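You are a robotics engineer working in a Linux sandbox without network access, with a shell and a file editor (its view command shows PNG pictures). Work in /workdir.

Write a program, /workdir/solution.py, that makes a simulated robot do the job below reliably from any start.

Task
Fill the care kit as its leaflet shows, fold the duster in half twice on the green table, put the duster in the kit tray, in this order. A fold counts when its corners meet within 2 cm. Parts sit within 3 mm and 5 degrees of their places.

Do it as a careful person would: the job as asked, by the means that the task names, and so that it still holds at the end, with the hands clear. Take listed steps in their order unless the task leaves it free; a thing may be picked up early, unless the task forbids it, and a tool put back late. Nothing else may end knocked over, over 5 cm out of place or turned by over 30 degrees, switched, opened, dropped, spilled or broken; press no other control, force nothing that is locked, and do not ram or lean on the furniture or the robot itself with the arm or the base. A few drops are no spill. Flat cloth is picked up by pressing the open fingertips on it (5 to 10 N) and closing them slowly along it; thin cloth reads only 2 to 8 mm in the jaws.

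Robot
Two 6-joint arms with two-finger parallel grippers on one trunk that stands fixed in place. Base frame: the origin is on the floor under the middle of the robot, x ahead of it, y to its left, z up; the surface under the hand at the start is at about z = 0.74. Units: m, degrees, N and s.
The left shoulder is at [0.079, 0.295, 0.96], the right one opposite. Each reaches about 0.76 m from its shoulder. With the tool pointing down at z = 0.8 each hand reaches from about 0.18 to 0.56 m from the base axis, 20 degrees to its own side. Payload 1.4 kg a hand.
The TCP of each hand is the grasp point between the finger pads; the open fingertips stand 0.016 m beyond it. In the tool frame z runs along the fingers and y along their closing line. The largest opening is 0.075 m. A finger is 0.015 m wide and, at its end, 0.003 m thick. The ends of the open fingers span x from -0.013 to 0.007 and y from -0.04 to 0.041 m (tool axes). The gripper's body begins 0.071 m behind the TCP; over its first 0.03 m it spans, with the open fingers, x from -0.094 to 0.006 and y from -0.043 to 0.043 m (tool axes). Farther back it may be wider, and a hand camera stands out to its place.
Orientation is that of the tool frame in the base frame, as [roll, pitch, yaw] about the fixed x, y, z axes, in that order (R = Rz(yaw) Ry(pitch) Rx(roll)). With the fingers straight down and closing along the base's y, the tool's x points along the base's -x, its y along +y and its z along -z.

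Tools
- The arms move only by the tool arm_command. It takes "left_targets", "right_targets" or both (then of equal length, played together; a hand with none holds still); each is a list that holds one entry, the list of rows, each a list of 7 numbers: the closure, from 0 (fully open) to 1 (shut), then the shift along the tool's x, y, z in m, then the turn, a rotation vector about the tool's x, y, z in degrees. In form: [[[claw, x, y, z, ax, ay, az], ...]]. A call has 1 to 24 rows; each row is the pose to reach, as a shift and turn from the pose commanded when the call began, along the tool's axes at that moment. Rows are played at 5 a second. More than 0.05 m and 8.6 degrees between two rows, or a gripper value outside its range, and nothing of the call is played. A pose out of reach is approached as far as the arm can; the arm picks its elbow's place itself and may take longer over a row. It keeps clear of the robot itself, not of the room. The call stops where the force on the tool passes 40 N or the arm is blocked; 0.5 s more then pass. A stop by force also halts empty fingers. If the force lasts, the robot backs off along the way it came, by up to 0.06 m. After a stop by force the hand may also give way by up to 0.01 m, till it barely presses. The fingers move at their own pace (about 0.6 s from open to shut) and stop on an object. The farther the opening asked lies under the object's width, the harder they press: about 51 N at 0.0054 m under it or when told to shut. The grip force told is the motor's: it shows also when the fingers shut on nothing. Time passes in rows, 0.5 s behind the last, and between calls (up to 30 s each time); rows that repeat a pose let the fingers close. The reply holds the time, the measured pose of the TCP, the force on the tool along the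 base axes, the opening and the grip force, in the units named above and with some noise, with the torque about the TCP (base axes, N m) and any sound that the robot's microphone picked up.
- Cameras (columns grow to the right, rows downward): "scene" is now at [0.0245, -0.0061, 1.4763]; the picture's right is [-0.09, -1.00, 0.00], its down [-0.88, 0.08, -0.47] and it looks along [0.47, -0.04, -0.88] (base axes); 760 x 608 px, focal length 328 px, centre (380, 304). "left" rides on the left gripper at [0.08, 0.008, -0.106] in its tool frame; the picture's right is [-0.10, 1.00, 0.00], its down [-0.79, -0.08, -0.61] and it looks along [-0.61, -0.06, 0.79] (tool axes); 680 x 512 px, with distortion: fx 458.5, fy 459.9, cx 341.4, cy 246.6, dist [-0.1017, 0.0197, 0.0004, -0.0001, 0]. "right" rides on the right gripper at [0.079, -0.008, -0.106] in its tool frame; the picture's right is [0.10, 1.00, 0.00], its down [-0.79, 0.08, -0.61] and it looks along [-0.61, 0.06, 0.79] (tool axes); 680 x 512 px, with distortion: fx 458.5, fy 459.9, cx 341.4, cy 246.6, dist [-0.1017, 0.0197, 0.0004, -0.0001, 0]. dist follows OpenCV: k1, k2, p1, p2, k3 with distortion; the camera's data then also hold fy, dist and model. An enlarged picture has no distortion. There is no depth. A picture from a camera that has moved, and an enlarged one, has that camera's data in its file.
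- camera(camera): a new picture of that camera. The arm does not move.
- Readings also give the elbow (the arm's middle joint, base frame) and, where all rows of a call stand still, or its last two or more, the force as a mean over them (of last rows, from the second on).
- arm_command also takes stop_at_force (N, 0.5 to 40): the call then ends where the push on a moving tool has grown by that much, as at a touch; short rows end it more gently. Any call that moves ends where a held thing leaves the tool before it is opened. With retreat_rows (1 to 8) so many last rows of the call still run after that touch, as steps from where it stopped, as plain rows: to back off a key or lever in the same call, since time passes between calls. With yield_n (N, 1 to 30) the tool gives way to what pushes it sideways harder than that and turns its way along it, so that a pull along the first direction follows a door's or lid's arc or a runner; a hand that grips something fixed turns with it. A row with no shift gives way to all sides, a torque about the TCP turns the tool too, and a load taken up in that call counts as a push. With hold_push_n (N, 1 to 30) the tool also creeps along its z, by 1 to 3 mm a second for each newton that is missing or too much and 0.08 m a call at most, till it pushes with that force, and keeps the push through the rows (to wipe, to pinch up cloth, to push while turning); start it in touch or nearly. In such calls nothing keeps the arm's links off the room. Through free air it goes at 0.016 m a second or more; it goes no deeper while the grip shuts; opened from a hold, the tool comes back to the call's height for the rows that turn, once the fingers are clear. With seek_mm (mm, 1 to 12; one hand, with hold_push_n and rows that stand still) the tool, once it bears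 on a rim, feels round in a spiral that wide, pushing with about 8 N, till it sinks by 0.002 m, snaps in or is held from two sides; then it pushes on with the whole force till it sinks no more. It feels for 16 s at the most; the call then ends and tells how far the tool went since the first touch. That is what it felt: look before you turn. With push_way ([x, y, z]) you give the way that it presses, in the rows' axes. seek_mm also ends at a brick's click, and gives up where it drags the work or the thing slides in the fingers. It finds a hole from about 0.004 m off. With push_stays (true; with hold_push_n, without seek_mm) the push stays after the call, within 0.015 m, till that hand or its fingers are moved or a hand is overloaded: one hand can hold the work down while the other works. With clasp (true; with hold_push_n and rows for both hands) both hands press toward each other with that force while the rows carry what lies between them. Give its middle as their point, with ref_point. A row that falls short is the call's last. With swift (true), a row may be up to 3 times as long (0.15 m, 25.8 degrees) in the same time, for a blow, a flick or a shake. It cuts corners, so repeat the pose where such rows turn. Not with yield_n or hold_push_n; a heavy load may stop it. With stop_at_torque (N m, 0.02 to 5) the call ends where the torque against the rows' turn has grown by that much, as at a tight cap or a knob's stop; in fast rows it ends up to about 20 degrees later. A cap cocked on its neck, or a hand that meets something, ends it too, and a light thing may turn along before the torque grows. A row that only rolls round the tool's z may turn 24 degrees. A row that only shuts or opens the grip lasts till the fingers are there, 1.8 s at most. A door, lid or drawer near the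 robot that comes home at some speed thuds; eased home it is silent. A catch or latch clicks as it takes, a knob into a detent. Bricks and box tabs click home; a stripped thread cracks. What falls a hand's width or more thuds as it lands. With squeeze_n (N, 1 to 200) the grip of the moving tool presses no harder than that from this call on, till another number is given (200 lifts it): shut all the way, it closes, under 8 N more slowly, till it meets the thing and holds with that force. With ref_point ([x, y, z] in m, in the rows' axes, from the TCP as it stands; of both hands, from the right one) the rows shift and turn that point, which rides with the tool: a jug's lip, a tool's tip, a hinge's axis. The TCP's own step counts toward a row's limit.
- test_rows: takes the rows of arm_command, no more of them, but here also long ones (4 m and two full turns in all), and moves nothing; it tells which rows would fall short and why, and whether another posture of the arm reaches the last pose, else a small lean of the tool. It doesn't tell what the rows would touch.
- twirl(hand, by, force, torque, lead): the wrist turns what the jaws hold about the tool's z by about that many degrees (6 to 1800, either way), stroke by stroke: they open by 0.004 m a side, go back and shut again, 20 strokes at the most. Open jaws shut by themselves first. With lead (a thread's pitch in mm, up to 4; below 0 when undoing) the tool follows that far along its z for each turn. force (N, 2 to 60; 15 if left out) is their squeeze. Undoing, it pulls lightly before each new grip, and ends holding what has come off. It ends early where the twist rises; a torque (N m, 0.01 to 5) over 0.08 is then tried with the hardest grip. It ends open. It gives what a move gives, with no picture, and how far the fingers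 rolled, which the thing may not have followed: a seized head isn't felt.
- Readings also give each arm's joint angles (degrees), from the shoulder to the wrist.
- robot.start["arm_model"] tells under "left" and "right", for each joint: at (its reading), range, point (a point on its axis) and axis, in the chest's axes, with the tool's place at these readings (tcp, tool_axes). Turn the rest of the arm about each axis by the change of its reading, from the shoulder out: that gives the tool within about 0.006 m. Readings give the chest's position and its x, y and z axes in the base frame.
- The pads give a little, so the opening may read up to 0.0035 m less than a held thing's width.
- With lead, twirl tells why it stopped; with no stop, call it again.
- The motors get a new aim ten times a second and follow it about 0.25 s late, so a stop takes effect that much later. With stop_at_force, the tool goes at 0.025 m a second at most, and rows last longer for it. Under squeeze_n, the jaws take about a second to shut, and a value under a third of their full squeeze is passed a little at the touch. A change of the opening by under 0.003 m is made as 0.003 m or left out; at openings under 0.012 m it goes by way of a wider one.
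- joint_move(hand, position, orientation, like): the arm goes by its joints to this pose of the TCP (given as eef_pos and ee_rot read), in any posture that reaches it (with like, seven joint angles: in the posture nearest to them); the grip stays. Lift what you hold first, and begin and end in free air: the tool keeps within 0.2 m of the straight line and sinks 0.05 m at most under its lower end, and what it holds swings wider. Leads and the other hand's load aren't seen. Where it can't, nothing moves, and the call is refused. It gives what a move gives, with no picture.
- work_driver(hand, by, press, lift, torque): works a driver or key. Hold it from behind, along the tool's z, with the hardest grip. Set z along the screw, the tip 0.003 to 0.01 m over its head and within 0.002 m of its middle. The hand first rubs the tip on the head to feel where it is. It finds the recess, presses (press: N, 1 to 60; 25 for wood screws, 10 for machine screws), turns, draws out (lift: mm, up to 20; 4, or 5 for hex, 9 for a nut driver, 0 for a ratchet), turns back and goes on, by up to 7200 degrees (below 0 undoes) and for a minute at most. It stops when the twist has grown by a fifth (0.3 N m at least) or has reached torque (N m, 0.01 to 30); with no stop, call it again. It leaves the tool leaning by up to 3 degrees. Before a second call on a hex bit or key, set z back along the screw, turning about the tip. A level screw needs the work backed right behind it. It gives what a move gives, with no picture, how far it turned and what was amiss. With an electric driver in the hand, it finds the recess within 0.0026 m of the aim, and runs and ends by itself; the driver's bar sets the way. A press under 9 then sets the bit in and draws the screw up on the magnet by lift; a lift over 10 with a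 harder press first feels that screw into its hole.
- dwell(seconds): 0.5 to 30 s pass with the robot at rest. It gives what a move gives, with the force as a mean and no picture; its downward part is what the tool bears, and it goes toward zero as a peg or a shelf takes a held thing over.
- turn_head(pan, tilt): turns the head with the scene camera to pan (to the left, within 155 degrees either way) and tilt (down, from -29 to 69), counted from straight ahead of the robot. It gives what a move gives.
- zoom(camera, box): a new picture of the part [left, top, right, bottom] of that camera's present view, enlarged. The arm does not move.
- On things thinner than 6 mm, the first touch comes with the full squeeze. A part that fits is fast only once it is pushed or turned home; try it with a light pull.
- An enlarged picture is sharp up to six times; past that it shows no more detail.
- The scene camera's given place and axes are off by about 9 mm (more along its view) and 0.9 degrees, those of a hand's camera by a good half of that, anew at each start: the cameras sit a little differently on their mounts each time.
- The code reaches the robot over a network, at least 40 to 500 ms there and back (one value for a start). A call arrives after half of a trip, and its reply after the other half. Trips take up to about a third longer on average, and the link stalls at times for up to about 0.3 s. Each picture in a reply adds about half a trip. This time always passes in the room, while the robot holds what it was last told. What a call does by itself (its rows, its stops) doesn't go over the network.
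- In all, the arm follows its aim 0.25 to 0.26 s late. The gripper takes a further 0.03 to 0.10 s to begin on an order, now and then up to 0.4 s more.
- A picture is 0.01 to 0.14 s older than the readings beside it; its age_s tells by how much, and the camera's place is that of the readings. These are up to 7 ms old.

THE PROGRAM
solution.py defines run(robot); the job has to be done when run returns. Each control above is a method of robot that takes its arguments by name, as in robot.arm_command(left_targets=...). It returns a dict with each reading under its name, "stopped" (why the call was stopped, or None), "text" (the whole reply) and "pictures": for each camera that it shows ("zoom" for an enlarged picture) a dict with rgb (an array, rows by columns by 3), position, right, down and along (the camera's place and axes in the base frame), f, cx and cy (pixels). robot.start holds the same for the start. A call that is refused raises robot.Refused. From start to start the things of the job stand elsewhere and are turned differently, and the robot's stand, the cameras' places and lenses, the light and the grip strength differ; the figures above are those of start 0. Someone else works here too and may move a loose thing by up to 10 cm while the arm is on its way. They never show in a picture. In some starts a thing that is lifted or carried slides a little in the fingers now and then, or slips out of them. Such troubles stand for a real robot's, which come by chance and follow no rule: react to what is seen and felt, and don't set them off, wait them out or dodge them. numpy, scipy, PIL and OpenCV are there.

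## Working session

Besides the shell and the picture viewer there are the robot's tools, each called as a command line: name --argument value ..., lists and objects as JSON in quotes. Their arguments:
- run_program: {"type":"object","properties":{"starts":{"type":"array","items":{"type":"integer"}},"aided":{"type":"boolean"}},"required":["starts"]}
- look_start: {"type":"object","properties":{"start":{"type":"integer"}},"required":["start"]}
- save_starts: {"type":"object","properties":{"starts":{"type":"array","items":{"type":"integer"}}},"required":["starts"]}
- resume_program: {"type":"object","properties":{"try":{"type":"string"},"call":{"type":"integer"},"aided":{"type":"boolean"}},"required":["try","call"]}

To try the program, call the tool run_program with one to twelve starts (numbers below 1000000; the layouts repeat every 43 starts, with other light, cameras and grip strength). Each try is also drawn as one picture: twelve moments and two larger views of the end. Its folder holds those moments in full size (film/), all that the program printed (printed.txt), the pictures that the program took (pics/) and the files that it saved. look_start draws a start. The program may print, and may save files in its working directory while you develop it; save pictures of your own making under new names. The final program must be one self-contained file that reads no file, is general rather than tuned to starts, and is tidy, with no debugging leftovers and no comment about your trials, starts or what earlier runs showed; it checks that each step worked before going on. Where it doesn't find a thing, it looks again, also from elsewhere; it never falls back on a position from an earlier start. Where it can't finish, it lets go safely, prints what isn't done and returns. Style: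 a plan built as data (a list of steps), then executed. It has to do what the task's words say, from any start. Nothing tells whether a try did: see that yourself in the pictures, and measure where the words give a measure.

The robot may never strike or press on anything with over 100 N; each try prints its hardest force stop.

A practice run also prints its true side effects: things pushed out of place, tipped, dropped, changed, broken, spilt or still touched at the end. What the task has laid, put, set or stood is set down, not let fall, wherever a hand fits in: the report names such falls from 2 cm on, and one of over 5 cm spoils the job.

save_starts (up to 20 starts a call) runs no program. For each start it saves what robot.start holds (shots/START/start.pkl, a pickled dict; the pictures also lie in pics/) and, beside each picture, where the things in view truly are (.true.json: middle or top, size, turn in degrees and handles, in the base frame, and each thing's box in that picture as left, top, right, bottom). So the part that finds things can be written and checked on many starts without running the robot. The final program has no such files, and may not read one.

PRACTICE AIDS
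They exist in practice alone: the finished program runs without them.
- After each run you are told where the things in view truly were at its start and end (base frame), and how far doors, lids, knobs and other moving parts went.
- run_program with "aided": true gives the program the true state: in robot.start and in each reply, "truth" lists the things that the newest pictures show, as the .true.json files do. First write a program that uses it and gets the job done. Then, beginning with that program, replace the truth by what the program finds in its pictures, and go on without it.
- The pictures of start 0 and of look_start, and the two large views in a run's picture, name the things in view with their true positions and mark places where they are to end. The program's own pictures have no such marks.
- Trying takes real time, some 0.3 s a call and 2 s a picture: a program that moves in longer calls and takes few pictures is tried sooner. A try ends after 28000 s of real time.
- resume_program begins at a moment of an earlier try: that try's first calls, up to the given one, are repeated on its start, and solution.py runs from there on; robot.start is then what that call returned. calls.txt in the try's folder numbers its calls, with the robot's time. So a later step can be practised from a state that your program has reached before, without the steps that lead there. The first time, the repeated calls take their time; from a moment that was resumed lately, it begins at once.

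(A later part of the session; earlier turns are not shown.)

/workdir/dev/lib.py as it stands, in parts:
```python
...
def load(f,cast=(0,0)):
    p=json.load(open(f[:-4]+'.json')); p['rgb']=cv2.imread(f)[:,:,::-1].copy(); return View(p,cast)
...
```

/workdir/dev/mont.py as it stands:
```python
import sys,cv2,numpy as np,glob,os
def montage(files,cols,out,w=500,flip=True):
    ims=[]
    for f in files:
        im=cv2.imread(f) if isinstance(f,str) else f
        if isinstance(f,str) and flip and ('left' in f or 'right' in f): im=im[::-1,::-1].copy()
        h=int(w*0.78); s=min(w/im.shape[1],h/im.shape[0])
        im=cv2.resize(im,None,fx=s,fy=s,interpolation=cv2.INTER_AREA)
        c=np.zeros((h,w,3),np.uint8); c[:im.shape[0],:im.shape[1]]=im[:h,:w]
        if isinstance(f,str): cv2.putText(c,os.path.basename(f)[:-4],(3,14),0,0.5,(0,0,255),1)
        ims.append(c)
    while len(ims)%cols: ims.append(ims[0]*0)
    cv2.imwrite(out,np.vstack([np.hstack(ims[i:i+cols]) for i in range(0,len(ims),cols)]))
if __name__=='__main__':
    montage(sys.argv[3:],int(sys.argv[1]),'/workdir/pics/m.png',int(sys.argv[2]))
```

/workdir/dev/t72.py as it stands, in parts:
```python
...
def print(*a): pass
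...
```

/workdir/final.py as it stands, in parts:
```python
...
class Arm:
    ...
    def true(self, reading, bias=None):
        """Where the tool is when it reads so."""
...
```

View /workdir/runs/125_start171/film.png

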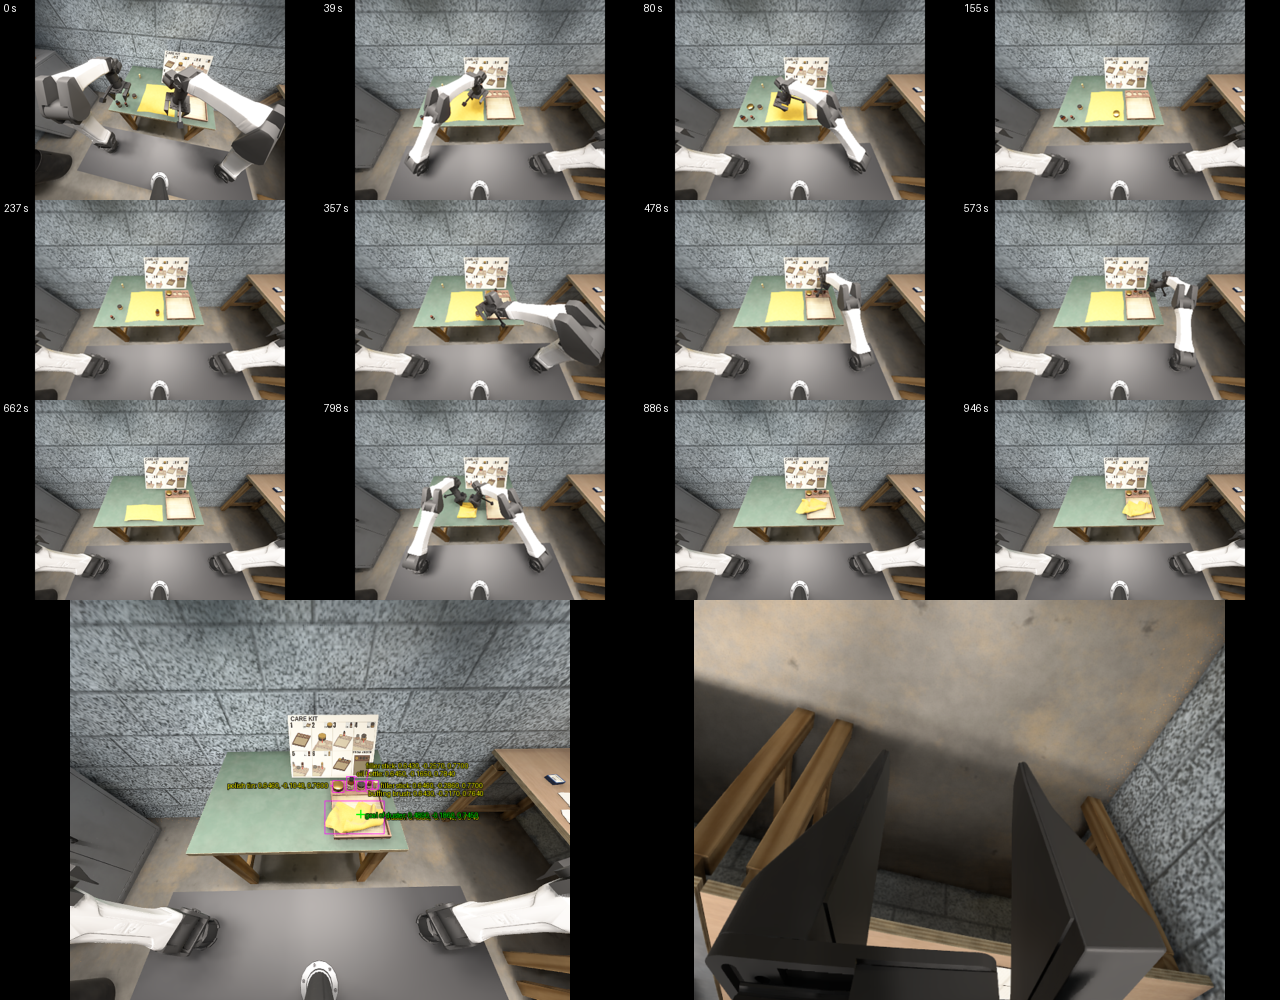

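```bash
cd /workdir && python3 dev/mont.py 3 520 runs/125_start134/pics/{410_zoom,414_left,417_left}.png runs/125_start142/pics/{223_left,233_left,243_right,247_right,255_zoom,256_zoom,264_left,274_left,286_zoom}.png; ls runs/125_start171/pics | grep png | tail -60 | tr '\n' ' '
```

```text
482_right.png 489_right.png 492_right.png 500_right.png 503_right.png 509_right.png 516_zoom.png 517_zoom.png 518_scene.png 519_zoom.png 524_zoom.png 553_scene.png 554_zoom.png 555_scene.png 556_zoom.png 561_zoom.png 572_scene.png 573_zoom.png 578_zoom.png 588_scene.png 589_zoom.png 594_zoom.png 605_scene.png 606_zoom.png 607_scene.png 608_zoom.png 613_zoom.png 615_left.png 617_right.png 631_left.png 633_right.png 644_left.png 648_left.png 657_scene.png 658_zoom.png 659_zoom.png 660_zoom.png 661_scene.png 662_zoom.png 666_zoom.png 681_right.png 689_zoom.png 690_zoom.png 692_scene.png 693_zoom.png 697_zoom.png 705_zoom.png 706_zoom.png 707_scene.png 708_zoom.png 712_zoom.png 719_zoom.png 720_zoom.png 721_scene.png 722_zoom.png 726_zoom.png 733_zoom.png 734_zoom.png 735_scene.png 736_zoom.png 
```

View /workdir/pics/m.png

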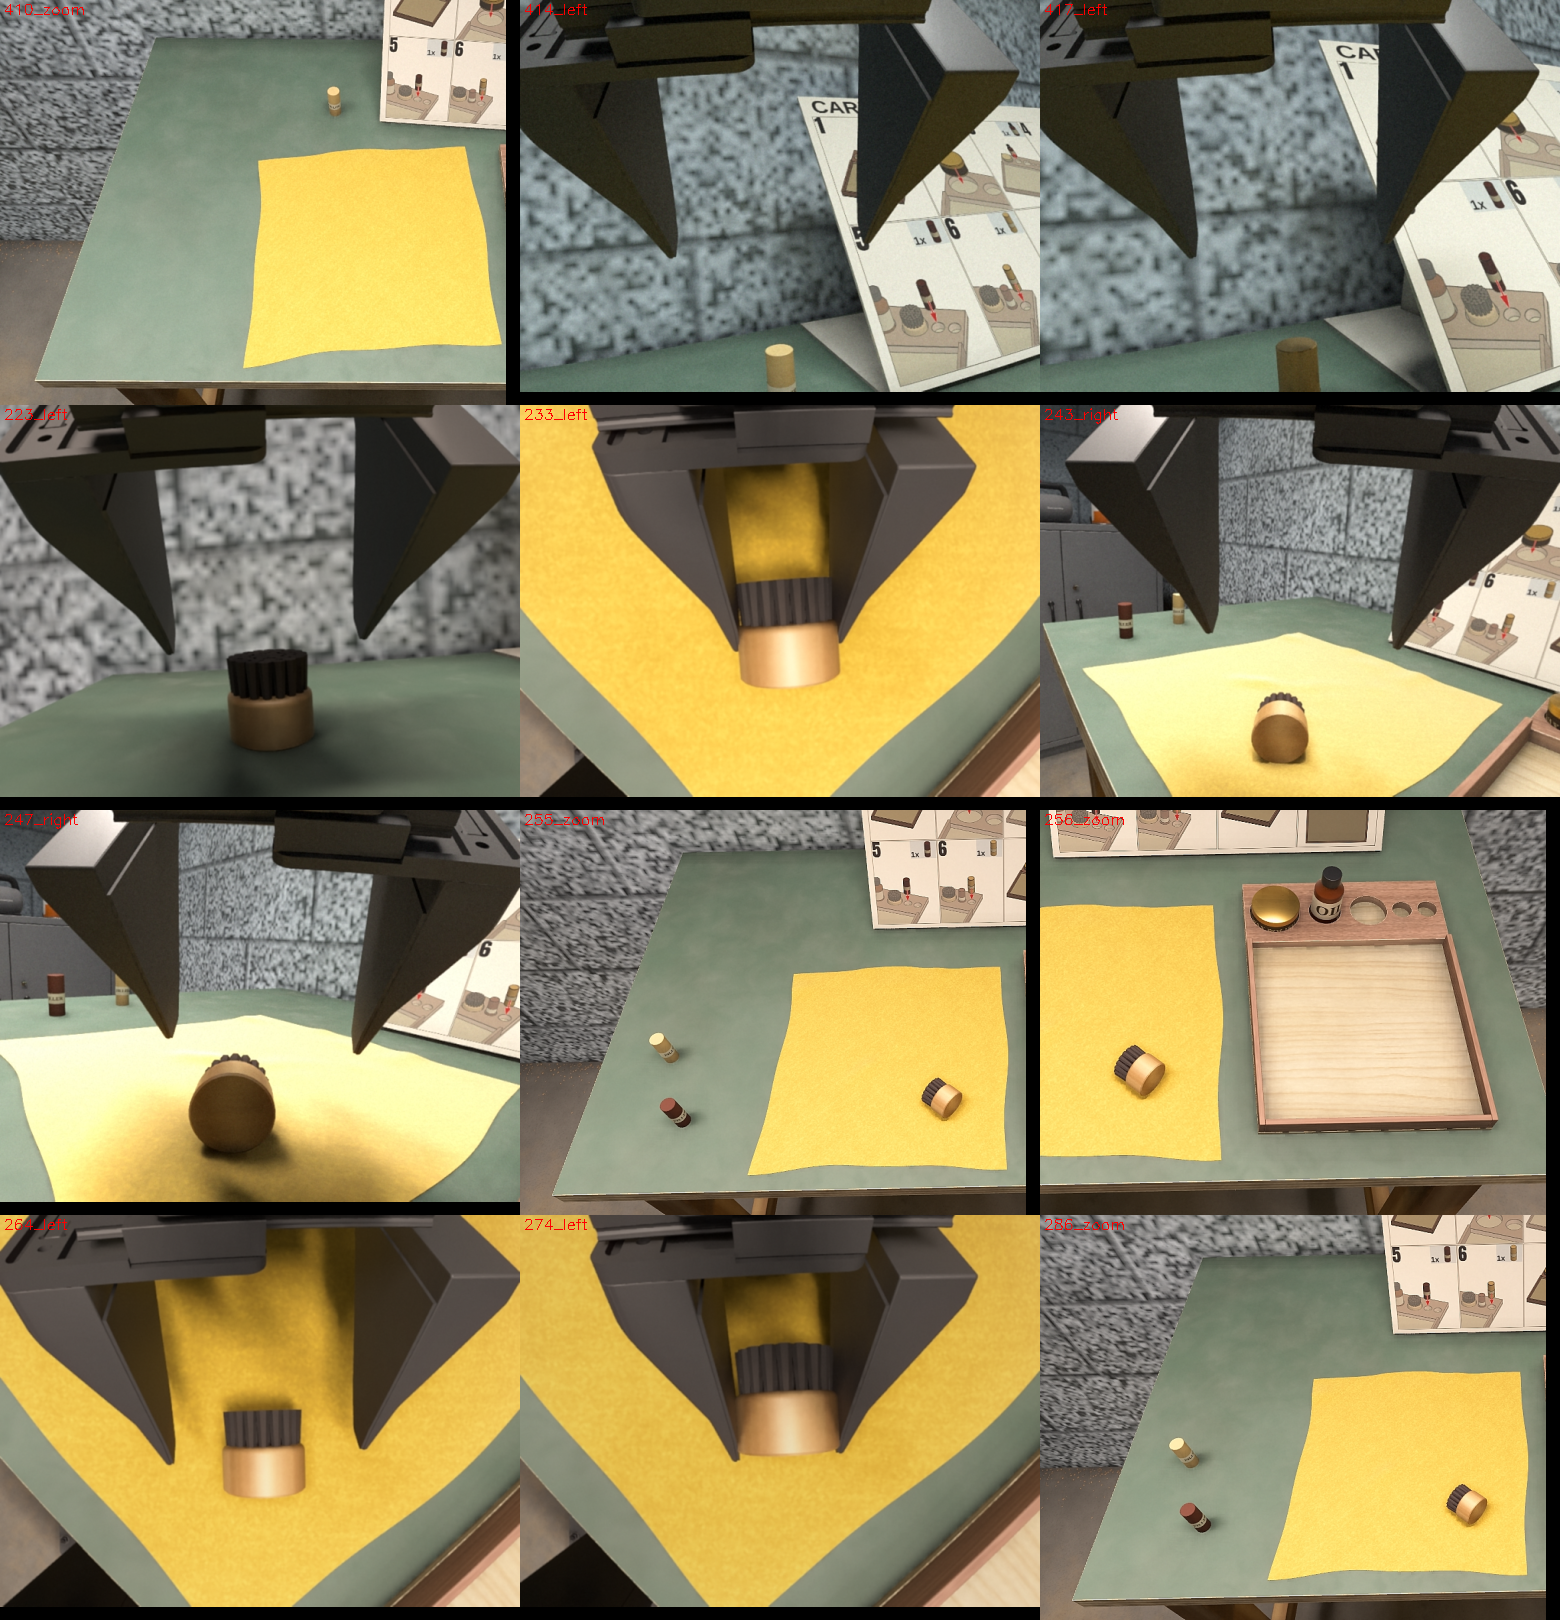

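```bash
cd /workdir && python3 dev/mont.py 4 400 runs/125_start171/pics/{608_zoom,631_left,633_right,644_left,648_left,658_zoom,666_zoom,681_right,693_zoom,708_zoom,722_zoom,736_zoom}.png; cat tr.sh; ./tr.sh 125 171 618 648 right 2>&1 | cut -c1-170; ls dev/*.py | tr '\n' ' '; ls shots/5/pics; python3 -c "
import json;print(json.load(open('/workdir/shots/5/pics/000_scene.true.json')))" | cut -c1-1500
```

```text
#!/bin/sh
# tr.sh run start from to [hand]
H=${5:-right}
awk -v H=$H '/^#/{h=$0; if($2=="camera"||$2=="zoom") print $1,$2} $1==H"_eef_pos:"{p=$2 $3 $4} $1==H"_ee_rot:"{r=$2 $3 $4} $1==H"_ft_force:"{f=$2 $3 $4} $1==H"_gripper_width:"{print h, p, r, f, $2} /out of reach|^stopped/{print "     " substr($0,1,110)}' /workdir/runs/$1_start$2/replies.txt | sed -n "/^#$3 /,/^#$4 /p" | sed "s/_targets//; s/arm_command //; s/'//g; s/, push_way[^}]*//; s/; the commanded.*//" | cut -c1-170
awk: fatal: cannot open file `/workdir/runs/125_start171/replies.txt' for reading: No such file or directory
dev/base.py dev/cb.py dev/cc.py dev/cd.py dev/ce.py dev/cf.py dev/cg.py dev/ch.py dev/cs.py dev/devx.py dev/e1.py dev/e2.py dev/e3.py dev/e4.py dev/e5.py dev/endp.py dev/hb.py dev/he.py dev/hs.py dev/ka.py dev/kb.py dev/kc.py dev/kin0.py dev/lib.py dev/mont.py dev/nip.py dev/ov.py dev/pick.py dev/rep.py dev/t1.py dev/t10.py dev/t11.py dev/t12.py dev/t13.py dev/t14.py dev/t15.py dev/t16.py dev/t2.py dev/t20.py dev/t21.py dev/t22.py dev/t23.py dev/t24.py dev/t25.py dev/t3.py dev/t30.py dev/t31.py dev/t32.py dev/t33.py dev/t4.py dev/t40.py dev/t41.py dev/t42.py dev/t43.py dev/t44.py dev/t45.py dev/t46.py dev/t47.py dev/t5.py dev/t50.py dev/t51.py dev/t6.py dev/t60.py dev/t61.py dev/t7.py dev/t70.py dev/t71.py dev/t72.py dev/t8.py dev/t9.py dev/tg.py dev/tidy.py dev/tilt.py dev/vis.py dev/wa.py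 dev/wc.py dev/wv.py dev/x1.py dev/x10.py dev/x11.py dev/x12.py dev/x13.py dev/x14.py dev/x15.py dev/x16.py dev/x17.py dev/x18.py dev/x19.py dev/x2.py dev/x20.py dev/x21.py dev/x22.py dev/x23.py dev/x3.py dev/x4.py dev/x5.py dev/x6.py dev/x7.py dev/x8.py dev/x9.py dev/xc.py dev/xd.py dev/xe.py dev/xf.py dev/xg.py dev/xh.py dev/xi.py dev/xj.py dev/xk.py dev/xl.py dev/y1.py dev/ya.py dev/yb.py dev/yc.py dev/yd.py dev/ye.py dev/yf.py dev/yg.py dev/yh.py dev/yi.py dev/yj.py dev/yk.py dev/yl.py dev/ym.py dev/yn.py dev/yo.py dev/yp.py dev/yq.py dev/yr.py dev/ys.py dev/za.py dev/zb.py dev/zc.py dev/zz.py 000_left.json
000_left.png
000_left.true.json
000_right.json
000_right.png
000_right.true.json
000_scene.json
000_scene.png
000_scene.true.json
{'time_s': 0.0, 'things': [{'name': 'polish tin', 'centre': [0.406, 0.334, 0.755], 'size': [0.056, 0.056, 0.03], 'yaw': 29.0, 'tilt': 0, 'foot_top_z': [0.74, 0.77], 'box': [210, 331, 240, 359]}, {'name': 'oil bottle', 'centre': [0.355, 0.238, 0.779], 'size': [0.034, 0.034, 0.078], 'yaw': -70.0, 'tilt': 0, 'foot_top_z': [0.74, 0.818], 'box': [251, 348, 275, 375]}, {'name': 'buffing brush', 'centre': [0.59, 0.336, 0.759], 'size': [0.04, 0.04, 0.038], 'yaw': -144.0, 'tilt': 0, 'foot_top_z': [0.74, 0.778], 'box': [229, 267, 250, 289]}, {'name': 'filler stick', 'centre': [0.502, 0.237, 0.765], 'size': [0.019, 0.019, 0.05], 'yaw': 102.0, 'tilt': 0, 'foot_top_z': [0.74, 0.79], 'box': [267, 296, 280, 314]}, {'name': 'filler stick', 'centre': [0.717, 0.093, 0.765], 'size': [0.019, 0.019, 0.05], 'yaw': -97.0, 'tilt': 0, 'foot_top_z': [0.74, 0.79], 'box': [335, 228, 344, 246]}, {'name': 'duster', 'centre': [0.474, 0.029, 0.74], 'corners': [[0.613, 0.206, 0.741], [0.291, 0.18, 0.741], [0.324, -0.142, 0.741], [0.646, -0.116, 0.741]], 'top_z': 0.743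, 'own_corners': [[0.291, 0.18, 0.741], [0.324, -0.142, 0.741], [0.646, -0.116, 0.741], [0.613, 0.206, 0.741]], 'lies_open': 1.0, 'box': [290, 265, 442, 396]}, {'name': 'green table', 'top': [0.585, -0.02, 0.74], 'size': [0.89, 0.61], 'yaw': -90.0}, {'name': 'kit tray', 'top': [0.439, -0.286, 0.745], 'size': [0.224, 0.222], 'yaw': -90.0}, {'name': 'kit tray', 'centre': [0.48, -0.286, 0.753], 'size': [0.236, 0.316, 0.026], 'yaw': -90.0, 'tilt': 0
```

View /workdir/pics/m.png

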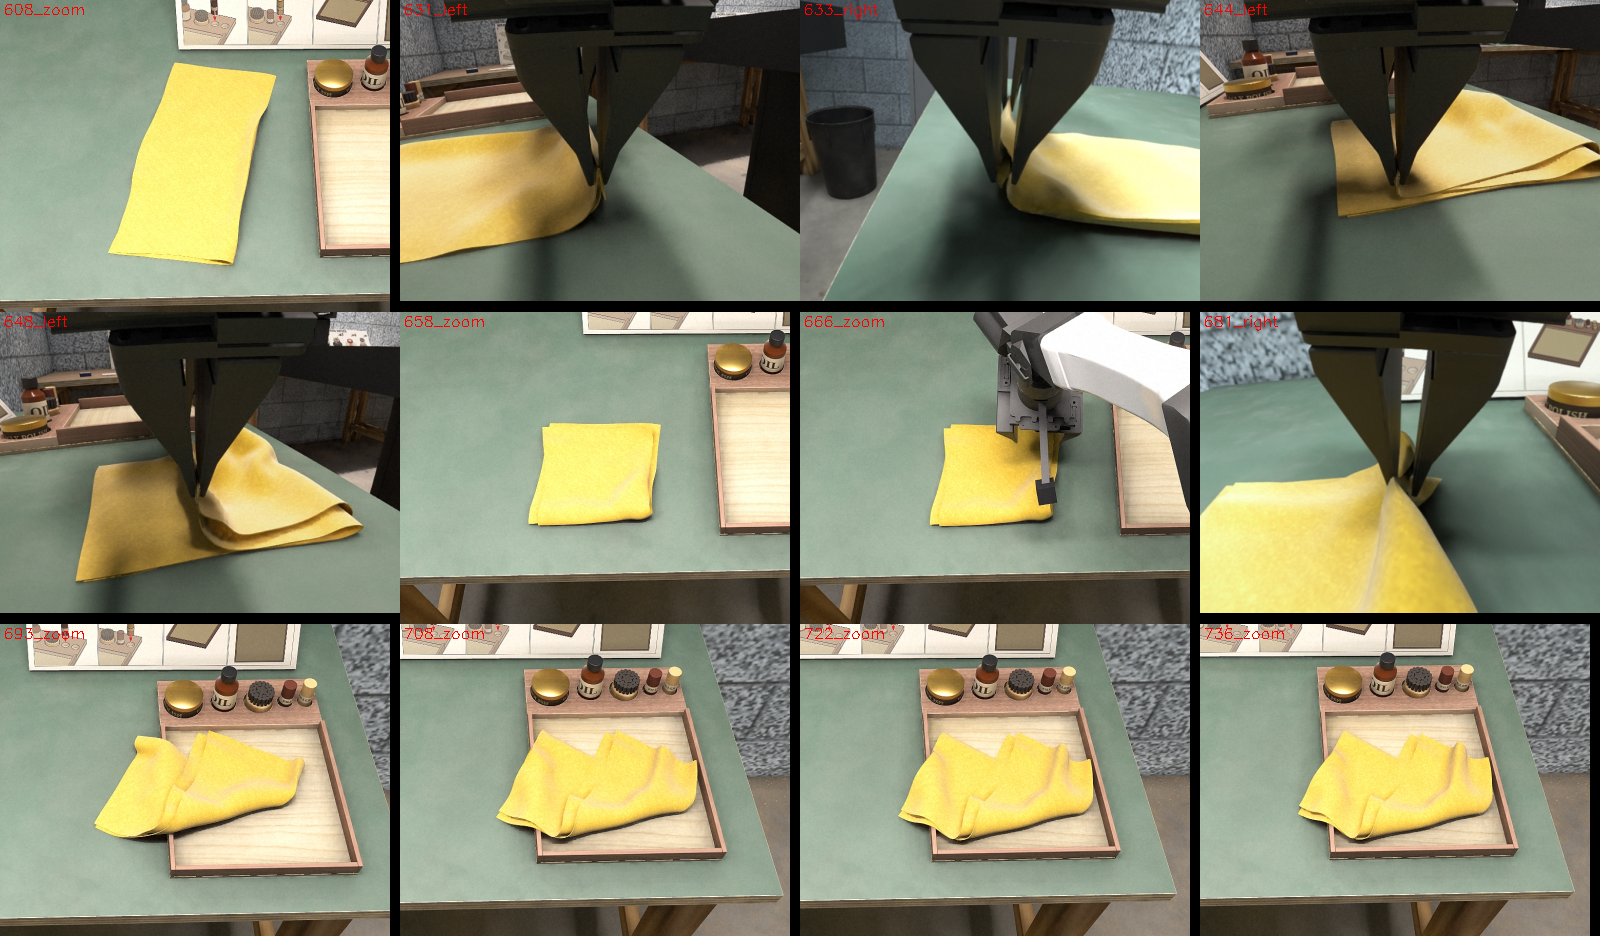

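```bash
cd /workdir
grep -n "def twist" -A22 dev/yg.py | cut -c1-200; grep -n "def carry\|def drag" -A32 dev/zc.py | cut -c1-200; cat dev/wa.py dev/wc.py dev/cb.py | cut -c1-220; cat dev/cs.py; cat dev/ch.py | cut -c1-220
```

```text
45:def twist(c,a,M,G,by,force=3):
46-    c.grip([a],WIDEST); n=int(max(abs(by)/5,norm(G-M)/.006,4))
47-    W=[leaning(a,TIP,M+(G-M)*k,by*(k-.5),most=44) for k in np.linspace(0,1,n+1)]
48-    W=[leaning(a,TIP,M+(G-M)*k,by*(k-.5)+a.heading_to(M)-a.heading_to(M+(G-M)*k),most=44) for k in np.linspace(0,1,n+1)]
49-    c.travel(a,W[0].shifted(UP*.04),height=.84); c.move({a:[W[0].shifted(UP*.009)]},step=.008); pw=down(c,[a])
50-    c.grip([a],WIDEST,7,hold_push_n=force,push_way=pw); dz=(a.pose.outward(TIP)-M)[2]
51-    c.play({a:[(a.aim(w.shifted(UP*dz)),WIDEST) for w in W[1:]+W[-1:]*2]},limp=True,hold_push_n=force,push_way=pw)
52-    c.move({a:[a.pose.shifted(UP*.045)]},step=.01); c.park(a)
53-def near_edge(c):
54-    M,K=square(c); d=c.rim[0]-M; pts=c.rim[0][(d[:,0]<-.03)&(abs(d[:,1]+.01)<.05)]; k=np.polyfit(pts[:,1],pts[:,0],1); u=unit(np.array([k[0],1,0])); n=np.cross(u,UP)
55-    E=np.array([np.polyval(k,M[1]),M[1],TABLE_Z]); t0,t1=ends(c.rim,E+n*.02,u,.012); return E+u*t0,u,n,t1-t0,M
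56-def rehang(c,C,reach=.026,w=.05,tilt=50,ib=.024,sep=.105,rise=.06,leans=(34,34),gap=.001,pinned=True,drag=.03,H=.172,pull=.001,again=True):
57-    R,Lf=c.right,c.left; O,u,n,L,M=near_edge(c); print('  edge',ints(O[:2]),round(bearing(u))-90,mm(L)); c.info=[]; half=sep/2; E=O+u*(ib+half)
58-    Q=pair(c,E+n*reach+UP*gap,u,half,leans,tilt,lower=w); G=pair(c,E+n*(reach+.002)+UP*.006,u,half,leans,c.info[-1][1])
59-    def enter(a,Q,G):
60-        O=Q.shifted(-n*(reach+.014)); c.grip([a],w,limp=True); c.travel(a,O.shifted(UP*.04),height=.84)
61-        c.move({a:[O.shifted(UP*.003)]},step=.02,limp=True); c.settle({a:O},tries=2); peek(c,a,'at'+a.name[0],(130,60,550,376))
62-        c.move({a:[Q,Q]},step=.006,limp=True); print(' in',ints(a.pose.at-Q.at),c.stopped and c.stopped[:50]); peek(c,a,'in'+a.name[0],(130,60,550,376))
63-        shut_on(c,[a],{a:Q},{a:G},w); peek(c,a,'on'+a.name[0],(130,60,550,376))
64-    if pinned: pin(c,Lf,O+n*.04+u*.135,32,far=True)
65-    enter(R,Q[R],G[R])
66-    if pinned: lift(c,Lf,UP*.04+Y*.05)
67-    sag=.135-np.sqrt(.135**2-rise**2); c.move({R:[G[R].shifted(UP*rise/2+(u+n*.5)*sag/4),G[R].shifted(UP*rise+(u+n*.5)*sag)]},step=.01,limp=True); state(c,'ramp',M)

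def report(c,step):
    a=step.aim; print('STEP',a,c.robot.n); tag(c,a.split()[-1] if 'seat' in a else 'step')
    if a.endswith('in half'): gaps(c,'fold1')
    if a.startswith('turn'): gaps(c,'turned')
    if a.endswith('again'): state(c,'FOLD2',c.rim[0].mean(0),.13)
    if a.startswith('put'): T=level_pose(c.tray); D=state(c,'TRAY',T.outward(COMPARTMENT),.17); print('  corner',ints(T.inward(D.mean(0))-COMPARTMENT))
def experiment(robot):
    if CLOTH_ONLY: c,s=ready_cloth(robot); c.survey_duster(); steps=plan(c)[8:12]
    else: c=Cell(robot); c.true_table=[t for t in robot.start['truth'] if t['name']=='green table'][0]['top']; steps=plan(c); print('layout',layout(robot))
    V.update(VARIANT(layout(robot))); print('V',V)
    for step in steps:
        ok=carry_out(c,step)
        if not ok: print('FAILED',step.aim)
        report(c,step)
        if step.aim.startswith('seat the light'): dump(c,'kit')
        if not ok: break
CLOTH_ONLY=False; VARIANT=lambda s:{}
CLOTH_ONLY=True

V={}; NEAR,FAR=[0,3],[1,2]
def ints(v): return str((np.asarray(v)*1e3).round().astype(int).tolist()).replace(' ','')
def spread(C): return mm(max(norm(p-q) for p in C for q in C))
def cloth(c,tg,at=None,w=.25):
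    T=shot(c,c.rim[0].mean(0) if at is None else at,w); t=[t for t in T if t['name']=='duster'][0]; c.top=round((t['top_z']-.74)*1e3); c.open=t['lies_open']; tag(c,tg)
    return to_map(c,t['own_corners'])
def state(c,tg,at,w=.15):
    D=cloth(c,tg,at,w); print(' ',tg,'top',c.top,'S',spread(D),ints(D[1:]-D[0])); return D
def ready_cloth(robot):
    c,s=ready(robot); c.survey_tray(); c.seated=set(PARTS); c.parts={p:standing(hole_floor(c.tray,p)) for p in PARTS}; return c,s
def rel(D,o,n,u): return ints(np.c_[(D-o)@n,(D-o)@u,D[:,2]-o[2]])
def shape(c):
    c.survey_duster(); P=c.rim[0][:,:2].astype(np.float32); K=duster_corners(c.rim); (x,y),(a,b),t=cv2.minAreaRect(P*1000)
    return f'sides {ints(norm(K-np.roll(K,-1,0)))} box {a:.0f}x{b:.0f} fill {cv2.contourArea(P*1000)/a/b:.2f} at {x:.0f},{y:.0f}'
def gaps(c,tg):
    s=shape(c); C=cloth(c,tg); print(tg,'GAPS',ints((C[3]-C[0])[:2]),ints((C[2]-C[1])[:2]),'angle',round(bearing(C[1]+C[2]-C[0]-C[3])),s)
def whole(c):
    fold_across(c); gaps(c,'fold1'); turn_strip(c); gaps(c,'turned')
    fold_lengthwise(c); print(shape(c)); state(c,'FOLD2',c.rim[0].mean(0),.13)
    stow(c); print(shape(c)); T=level_pose(c.tray); state(c,'TRAY',T.outward(COMPARTMENT),.17); P=T.inward(c.rim[0])-COMPARTMENT; print('  in tray',ints(P.min(0)[:2]),ints(P.max(0)[:2]))
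import sys,re,glob,json,numpy as np
for run in sys.argv[1:]:
  for f in sorted(glob.glob(f'runs/{run}_*/log.txt')):
    t=open(f).read()
    if 'nipped' not in t: continue
    def g(tag):
        m=re.findall(tag+r' top (\d+) S ([\d.]+) (\[\[.*\]\])',t); return (np.array(json.loads(m[-1][2]))[:,:2],m[-1][1],m[-1][0]) if m else None
    F,N,A,T=g('FOLD2'),g('nipped'),g('across'),g('TRAY')
    p=re.findall(r"pinch \[\('(\[[^\]]*\])', ([\d.]+), (\d+), (-?\d+)\)\]\n  nipped",t); n=re.findall(r'nip ([\d.]+) ([\d.]+)',t)
    v=re.findall(r'^V (.*)',t,re.M)
    s=lambda a: str(a.tolist()).replace(' ','')
    print(f.split('/')[1],v[-1] if v else '',p and p[-1][1:],n and n[-1],'F',F and F[1],'pinch',F and s(N[0]-F[0]),'carry',T and s(T[0]-N[0]),'T',T and T[1:])

def pinch2(cell,poses,grip,inward,J):
    def row(arm, width):
        closed = grip.opening - width
        turn = turned(np.cross(inward, UP) * grip.rise * (1 / max(width, grip.level_to) - 1 / grip.opening))
        return arm.reading.turned_about(arm.reading.outward(TIP), turn).shifted(inward * grip.advance * closed + UP * 0.003 * (width < grip.ease_at)), width
    touch(cell, poses); bear_down(cell, poses, grip.force); e=J.get('last',0)
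    W=np.r_[np.linspace(grip.opening, e, int((grip.opening-e) / 0.0036) + 1)[1:], 0.0, 0.0]
    cell.play({arm: [row(arm, width) for width in W] for arm in poses}, limp=True)
    print('   pinch', [(ints(a.pose.outward(TIP) - p.outward(TIP)), mm(a.width), round(a.squeeze), a.force.round().tolist()) for a, p in poses.items()])

def carry(c,J):
    arm=c.right; H=J.get('H',.06); tray=level_pose(c.tray)
    corners,middle,across,_=lie_of_duster(c); along=np.cross(across,UP)
    edge=rim_point(c,corners[1]+along*J.get('off',.065),across); grip=STACK_PINCH._replace(**J.get('stack',{}))
    pose=edge_pose(c,arm,edge,across,bearing(along),4,grip); last=[cloth(c,'FOLD2',middle,.13)]
    def st(t,at,w=.15):
        D=cloth(c,t,at,w); E=last[0]; print(f'  {t:7s} S',spread(D),ints((D[1:]-D[0])[:,:2]),'step',ints(((D[1:]-D[0])-(E[1:]-E[0]))[:,:2]),'w',mm(arm.width),round(arm.squeeze),'top',c.top); last[0]=D
    print('  FOLD2 S',spread(last[0]),ints((last[0][1:]-last[0][0])[:,:2]))
    hover(c,{arm:pose},grip.opening); pinch2(c,{arm:pose},grip,across,J); st('nipped',middle,.13); c.picture('right',(150,100,530,386)); tag(c,'side')
    taken=arm.pose; offset,axes=taken.outward(TIP)-middle,pose.axes
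    turn=about_z(bearing(tray.axes[:,0])-bearing(along))
    def hand(at,height,left): return {arm:arm.drawn_in(placing(TIP,at+UP*height+tray.axes[:,1]*left,turn@axes))}
    start,goal=at_height(arm.pose.outward(TIP),TABLE_Z),tray.outward(COMPARTMENT)+turn@flat(offset)
    follow(c,[{arm:arm.drawn_in(taken.shifted(UP*.03))},hand(start,H*.8,-.01),hand(start,H,-.03)],.008); st('lifted',middle); c.picture('right',(150,100,530,386)); tag(c,'side2')
    if J.get('stages'):
        for k in (.33,.66):
            p=start*(1-k)+at_height(goal,TABLE_Z)*k; follow(c,[hand(p,H,-.03*(1-k)+H*k)],.008); st(f'at{k}',p+LEFT*.07)
    follow(c,[hand(goal,H-.005,H)],J.get('v',.008)); st('across',tray.outward(COMPARTMENT+LEFT*.04))
    if not J.get('lay'): return
    follow(c,[hand(goal,h,.007+.8*h) for h in (.035,.016,.008)],.008)
    let_go(c,[arm],.04,[(.012,np.zeros(3)),(.05,np.zeros(3))]); withdraw(c,[arm]); st('TRAY',tray.outward(COMPARTMENT),.17); print('  stowed',is_stowed(c))
def experiment(robot):
    import glob
    J=next_job(); c=restore(robot,J.get('pkl') or glob.glob(f"/workdir/dev/cal/{J['s']}_*.pkl")[0]); c.left.opening=c.right.opening=.036
    c.seated=set(PARTS) if 'pkl' in J else set(); c.survey_duster(); carry(c,J)
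```

```bash
cd /workdir && cut -c1-230 dev/zc.py | tail -42; grep -h "crease\|carry\|drag" runs/066_*/log.txt runs/066_*/printed.txt 2>/dev/null | head -20; python3 dev/cs.py 123 124 | cut -c1-230; ls dev/cal
```

```text
NEAR,FAR=[0,3],[1,2]
def fold2(c,ia=.014,ic=.018,lean=28,w=.042,outside=.005,tilt=-25,zl=.012,short=.02,wr=.044,ahead=.018,zr=.008,back=.065,zb=.010,tb=-25,grip=.016,hold=0,hands='lr'):
    R,Lf=c.right,c.left; K,O,n,u=near_end(c); L=(lean,lean)
    M,half=both_edges(c,{Lf:O-u*ia,R:K+u*ic},n,u,lean,w,outside,.0005); off=(O-M)@u
    F=max(c.x0+.215,.48); B=at_height(M+n*(F-.175-M[0])/n[0],TABLE_Z+.17)
    follow(c,[facing(c,M+UP*.025,u,half,L,5),facing(c,(M+B)/2+UP*.01,u,half,L,10),facing(c,B,u,half,L,12)],.015)
    D=cloth(c,'dragged',B+[.18,0,-.17],.18); print('  half',mm(half),'off',mm(off),'held',rel(D[NEAR],Lf.pose.outward(TIP),n,u),'far',rel(D[FAR],at_height(B,TABLE_Z)+u*off,n,u))
    E=at_height(B,TABLE_Z)+n*(.175-.03-short); mid=E
    P=lambda x,z,t:facing(c,E+n*x+UP*z,u,half,L,t)
    def show(tg): D=cloth(c,tg,mid,.13); peek(c,Lf,tg+'h',BOX); print('  ',tg,'vs tip',rel(D,at_height(Lf.pose.outward(TIP),TABLE_Z),n,u),'z',round((Lf.pose.outward(TIP)[2]-.74)*1e3),mm([a.width for a in c.arms])); return D
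    follow(c,[P(-.1,.135,5),P(-.07,.075,tilt*.7),P(-.04,.03,tilt),P(-.015,zl+.004,tilt),P(0,zl,tilt)],.012)
    c.grip(c.arms,wr*.6,4,limp=True); c.left.opening=c.right.opening=wr; Q=P(ahead,zr,0); follow(c,[P(ahead*.6,zl+.002,tilt*.5),P(ahead,zl+.002,0)],.005); show('opened'); c.settle(Q,.001,2)
    c.grip(c.arms,0.,8,limp=True); c.grip(c.arms,0.,1,limp=True); show('regrip')
    follow(c,[P(ahead-.01,.03,0),P(ahead-back*.7,.035,tb*.4),P(ahead-back,.022,tb),P(ahead-back,zb,tb)],.008)
    if hold: c.call('dwell',seconds=hold)
    show('bent'); follow(c,[P(ahead-back,.04,tb*.5),P(-.09,.11,0)],.012); D=show('raised')
    far=at_height(D[FAR].mean(0),TABLE_Z); o=(D[NEAR].mean(0)-(Lf.pose.outward(TIP)+R.pose.outward(TIP))/2)@u; E=far-u*o-n*grip
    Q=P(0,.009,tilt); follow(c,[P(-.07,.08,tilt*.7),P(-.035,.035,tilt),P(-.01,.014,tilt),Q],.01); c.settle(Q,.0015,2); show('relaid')
    c.grip(c.arms,.03,6,limp=True); c.move({a:[a.drawn_in(a.pose.shifted(UP*.035+n*.006))] for a in c.arms},step=.008,limp=True)
    withdraw(c,c.arms); D=cloth(c,'fold2',mid,.13); print('  FOLD2 S',spread(D),rel(D,far,n,u),'top',c.top); return D,n
def stow(c,n,by=90,w=.04,outside=.006,rise=.003,force=6,H=.07,along=0.):
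    R=c.right; T=level_pose(c.tray); ctr=T.outward([-.041,0,TRAY_FLOOR]); k,v=T.axes[:,0],T.axes[:,1]
    c.survey_duster(); M=at_height(duster_corners(c.rim).mean(0),TABLE_Z); G=at_height(ctr+v*max(.27,(M-ctr)@v-.02),TABLE_Z)
    twist(c,c.left if by else R,M,G,by-bearing(n)); D=state(c,'twisted',G,.13)
    c.survey_duster(); K=duster_corners(c.rim); M=at_height(K.mean(0),TABLE_Z); e=edge_at(c,M+k*along,v,k)
    edge_pinch(c,R,e,v,0,10,rise,w,outside,force); p=at_height(R.pose.outward(TIP),TABLE_Z); peek(c,R,'nip',BOX); state(c,'nipped',G,.13)
    P=lambda y,z:{R:level_hand(c,R,at_height(ctr+k*along+v*y,TABLE_Z+z),0,10,0)}; y0=(p-ctr)@v
    follow(c,[P(y0,.02),P(y0-.01,H*.7),P(min(y0-.03,.14),H)],.008); state(c,'lifted',ctr+v*.17,.17)
    follow(c,[P(.05,H),P(.0,H*.85)],.008); state(c,'across',ctr+v*.07,.17)
    follow(c,[P(-.05,.04),P(-.08,.016),P(-.085,.012)],.008); state(c,'laid',ctr,.17)
    let_go(c,[R],v*0,.03); withdraw(c,[R]); D=state(c,'tray',ctr,.17); print('  at',rel(D[:1],ctr,k,v))
def experiment(robot):
    c,s=ready_cloth(robot); fold1(c); spin(c)
    A,B={0:({},{}),10:(dict(tb=0,zb=.014),dict(by=0,w=.05)),14:(dict(tb=-35,hold=5),dict(H=.05)),28:(dict(zr=.006,back=.08),dict(by=0,w=.044,H=.055,force=8)),29:(dict(zr=.01,hold=5),dict(w=.032,H=.09)),8:(dict(ahead=.022,wr=.05),d
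    D,n=fold2(c,**A); stow(c,n,**B)
123_start0 {'off': 0.1, 'stack': {'force': 16}} ('2.5', '51', '7') ('0.0', '2.5') F 14.4 pinch [[-9,16],[-10,15],[-10,15]] carry [[1,4],[2,1],[1,-4]] T ('9.5', '36')
123_start10 {'off': 0.1, 'stack': {'force': 16}} ('3.0', '20', '15') ('0.08', '3.0') F 15.0 pinch [[-12,19],[-12,19],[-12,15]] carry [[0,18],[1,12],[2,-2]] T ('27.5', '43')
123_start14 {'off': 0.1, 'stack': {'force': 16}} ('3.0', '56', '16') ('0.45', '2.9') F 9.5 pinch [[-6,13],[-5,14],[-6,12]] carry [[0,5],[-1,4],[-1,1]] T ('16.0', '38')
123_start22 {'off': 0.1, 'stack': {'force': 10}} ('2.6', '44', '9') ('0.2', '2.6') F 11.6 pinch [[-3,16],[-4,15],[-4,14]] carry [[-6,4],[-5,4],[-6,0]] T ('12.4', '43')
123_start28 {'off': 0.1, 'stack': {'force': 10}} ('3.2', '28', '4') ('0.0', '3.2') F 11.8 pinch [[-9,19],[-9,19],[-10,16]] carry [[4,-2],[4,-3],[3,-6]] T ('7.5', '38')
123_start9 {'off': 0.1, 'stack': {'force': 10}} ('3.1', '17', '9') ('0.87', '2.9') F 12.4 pinch [[-5,16],[-5,17],[-5,16]] carry [[-3,4],[-3,2],[-5,-2]] T ('14.9', '39')
124_start0 {'off': 0.1, 'stack': {'advance': 0.3, 'rise': 0.004}} ('6.3', '18', '8') ('0.0', '2.2') F 13.0 pinch [[-6,12],[-6,12],[-8,12]] carry [[1,7],[2,2],[2,-5]] T ('9.8', '41')
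124_start10 {'off': 0.1, 'stack': {'advance': 0.3, 'rise': 0.004}} ('2.2', '24', '6') ('0.0', '2.2') F 16.3 pinch [[-10,18],[-10,19],[-11,16]] carry [[3,0],[2,-2],[3,-8]] T ('6.4', '34')
124_start14 {'off': 0.1, 'stack': {'advance': 0.3, 'rise': 0.004}} ('2.9', '41', '8') ('0.0', '2.9') F 14.0 pinch [[-9,16],[-9,16],[-7,12]] carry [[1,4],[2,0],[1,-3]] T ('17.3', '39')
124_start22 {'off': 0.1, 'stack': {'advance': 0.5, 'rise': 0.0045}} ('2.6', '56', '8') ('0.0', '2.6') F 16.0 pinch [[-2,-6],[-1,-7],[-1,-6]] carry [[1,-2],[1,-5],[0,2]] T ('12.7', '31')
124_start28 {'off': 0.1, 'stack': {'advance': 0.5, 'rise': 0.0045}} ('3.5', '10', '8') ('0.0', '2.0') F 11.8 pinch [[-9,10],[-9,11],[-9,11]] carry [[2,6],[2,6],[2,0]] T ('9.0', '34')
124_start9 {'off': 0.1, 'stack': {'advance': 0.5, 'rise': 0.0045}} ('2.7', '22', '7') ('0.0', '2.7') F 10.0 pinch [[-12,19],[-13,20],[-12,18]] carry [[8,10],[9,9],[7,5]] T ('24.8', '45')
0_145.pkl
10_131.pkl
14_145.pkl
22_146.pkl
28_138.pkl
9_120.pkl
```

```bash
cd /workdir && ls runs | grep ^066; for d in runs/066_*; do echo $d; cat $d/*.txt | grep -E "FOLD2|twisted|nipped|lifted|across|laid top|tray top|  at " | sort -u | cut -c1-150; done; tail -3 dev/zc.py | cut -c1-500; grep -n "def edge_pinch" -A10 dev/z*.py | cut -c1-260 | head -14
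```

```text
066_start0
066_start10
066_start14
066_start28
066_start29
066_start8
runs/066_start0
  FOLD2 S 9.4 [[1,5,7],[3,0,1],[6,1,2],[4,-4,5]] top 28
  across top 84 S 50.1 flat 49.8 [[0,0,0],[45,5,-14],[48,-3,-7],[49,-8,-5]]
  at [[-28,99,9]]
  laid top 35 S 47.6 flat 47.4 [[0,0,0],[42,5,-7],[46,-2,-7],[47,-5,-5]]
  lifted top 90 S 55.8 flat 55.7 [[0,0,0],[51,-3,-5],[53,-5,-5],[55,-8,-2]]
  nipped top 23 S 56.3 flat 56.0 [[0,0,0],[52,7,-8],[54,6,-8],[56,3,-5]]
  tray top 30 S 47.6 flat 47.4 [[0,0,0],[42,5,-7],[45,-2,-7],[47,-5,-5]]
  twisted top 28 S 61.8 flat 61.5 [[0,0,0],[58,11,-8],[60,13,-7],[61,9,-6]]
across 31
lifted 30
nipped 29
twisted 25
runs/066_start10
  FOLD2 S 14.9 [[-2,2,15],[1,0,1],[5,0,2],[0,0,9]] top 27
  across top 103 S 18.2 flat 15.2 [[0,0,0],[-6,14,-10],[0,8,-10],[-3,6,-5]]
  at [[75,36,11]]
  laid top 53 S 22.1 flat 19.7 [[0,0,0],[-8,18,-10],[1,11,-10],[-3,8,-4]]
  lifted top 106 S 12.8 flat 8.0 [[0,0,0],[0,8,-10],[3,7,-10],[-1,6,-5]]
  nipped top 36 S 16.9 flat 9.4 [[0,0,0],[1,9,-14],[5,8,-14],[0,6,-4]]
  tray top 41 S 19.3 flat 16.6 [[0,0,0],[-7,15,-10],[2,8,-10],[-2,5,-5]]
  twisted top 27 S 16.2 flat 8.1 [[0,0,0],[4,-1,-14],[8,-1,-14],[3,-2,-6]]
across 31
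lifted 30
nipped 29
twisted 25
runs/066_start14
  FOLD2 S 108.5 [[-87,6,5],[8,-6,1],[19,-16,2],[0,31,4]] top 29
  across top 72 S 68.6 flat 62.6 [[0,0,0],[46,22,26],[59,21,28],[15,19,17]]
  at [[-98,32,13]]
  laid top 46 S 74.4 flat 73.6 [[0,0,0],[47,43,-12],[59,44,-11],[15,32,-12]]
  lifted top 73 S 73.0 flat 71.8 [[0,0,0],[44,36,-13],[56,45,-13],[9,30,-12]]
  nipped top 35 S 66.5 flat 65.0 [[0,0,0],[45,25,-14],[56,33,-14],[6,21,-14]]
  tray top 29 S 73.8 flat 73.0 [[0,0,0],[47,42,-12],[59,43,-11],[15,31,-12]]
  twisted top 24 S 67.7 flat 66.2 [[0,0,0],[47,22,-14],[59,30,-14],[8,21,-14]]
across 31
lifted 30
nipped 29
twisted 25
runs/066_start28
  FOLD2 S 56.7 [[-32,35,15],[2,-2,1],[11,1,2],[-1,28,7]] top 22
  across top 63 S 15.6 flat 9.2 [[0,0,0],[-4,2,-2],[5,1,-3],[2,9,10]]
  at [[68,54,7]]
  laid top 28 S 16.0 flat 16.0 [[0,0,0],[-4,4,-6],[5,2,-6],[1,16,0]]
  lifted top 65 S 25.0 flat 24.0 [[0,0,0],[8,-11,-6],[17,-8,-6],[8,13,1]]
  nipped top 25 S 26.9 flat 26.0 [[0,0,0],[15,-13,-9],[24,-9,-8],[14,13,-2]]
  tray top 24 S 16.0 flat 16.0 [[0,0,0],[-4,4,-6],[5,3,-6],[1,16,0]]
  twisted top 23 S 54.0 flat 53.3 [[0,0,0],[33,-39,-10],[41,-34,-9],[30,-8,-4]]
across 31
lifted 30
nipped 29
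twisted 25
runs/066_start29
  FOLD2 S 13.9 [[-4,7,12],[0,-1,1],[2,1,2],[-1,-3,9]] top 27
  across top 100 S 16.6 flat 16.6 [[0,0,0],[15,7,-1],[13,7,0],[14,1,-3]]
  at [[-76,60,12]]
  laid top 37 S 22.0 flat 18.4 [[0,0,0],[14,12,-12],[12,11,-11],[14,2,-7]]
  lifted top 106 S 21.6 flat 18.6 [[0,0,0],[15,11,-11],[13,13,-10],[15,2,-3]]
  nipped top 27 S 23.5 flat 20.8 [[0,0,0],[14,14,-12],[12,17,-11],[14,5,-5]]
  tray top 33 S 22.0 flat 19.1 [[0,0,0],[14,13,-11],[13,12,-10],[14,3,-6]]
  twisted top 26 S 18.4 flat 15.5 [[0,0,0],[13,7,-11],[11,10,-10],[15,4,-3]]
across 31
lifted 30
nipped 29
twisted 25
runs/066_start8
  FOLD2 S 7.9 [[0,3,8],[-2,1,1],[1,1,2],[0,-4,7]] top 24
  across top 84 S 77.3 flat 77.2 [[0,0,0],[65,19,-21],[70,14,-5],[77,-5,5]]
  at [[-57,79,8]]
  laid top 44 S 75.2 flat 75.2 [[0,0,0],[63,23,-6],[68,17,-6],[75,5,-2]]
  lifted top 86 S 80.3 flat 80.1 [[0,0,0],[75,5,0],[77,4,0],[80,-4,5]]
  nipped top 32 S 80.0 flat 80.0 [[0,0,0],[74,11,-3],[77,10,-3],[80,2,2]]
  tray top 35 S 75.1 flat 75.1 [[0,0,0],[63,21,-7],[68,15,-6],[75,3,-2]]
  twisted top 23 S 97.3 flat 97.3 [[0,0,0],[93,11,-7],[96,12,-6],[97,7,-2]]
across 31
lifted 30
nipped 29
twisted 25
    c,s=ready_cloth(robot); fold1(c); spin(c)
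    A,B={0:({},{}),10:(dict(tb=0,zb=.014),dict(by=0,w=.05)),14:(dict(tb=-35,hold=5),dict(H=.05)),28:(dict(zr=.006,back=.08),dict(by=0,w=.044,H=.055,force=8)),29:(dict(zr=.01,hold=5),dict(w=.032,H=.09)),8:(dict(ahead=.022,wr=.05),dict(w=.048,H=.06))}[s]
    D,n=fold2(c,**A); stow(c,n,**B)
```

```bash
cd /workdir && cat dev/pick.py; python3 dev/pick.py 123 "10 14 9" 400 side nip across TRAY; cp pics/m.png pics/m1.png; python3 dev/pick.py 124 "9 22" 400 side nip across TRAY; python3 -c "
import cv2,numpy as np
a,b=cv2.imread('/workdir/pics/m1.png'),cv2.imread('/workdir/pics/m.png'); cv2.imwrite('/workdir/pics/m.png',np.vstack([a,b]))"
```

```text
import sys,re,os
# pick.py RUN "starts" tags...  -> montage of the head zooms logged with these tags (+N: Nth picture after)
run,starts=sys.argv[1],sys.argv[2].split(); out=[]
for s in starts:
    d=f'/workdir/runs/{run}_start{s}'; idx=dict(l.split()[:2] for l in open(d+'/tags.txt')) if os.path.exists(d+'/tags.txt') else {}
    P=sorted(f for f in os.listdir(d+'/pics') if f.endswith('.png'))
    for t in sys.argv[4:]:
        m=re.match(r'(.*?)([+-]\d+)?$',t); n=idx.get(m[1])
        if n is None: out.append(f'{d}/pics/000_scene.png'); continue
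        k=int(n)+2; out.append(f'{d}/pics/'+P[min(len(P)-1,k+int(m[2] or 0))])
os.system(f'python3 /workdir/dev/mont.py {len(sys.argv)-4} {sys.argv[3]} '+' '.join(out))
```

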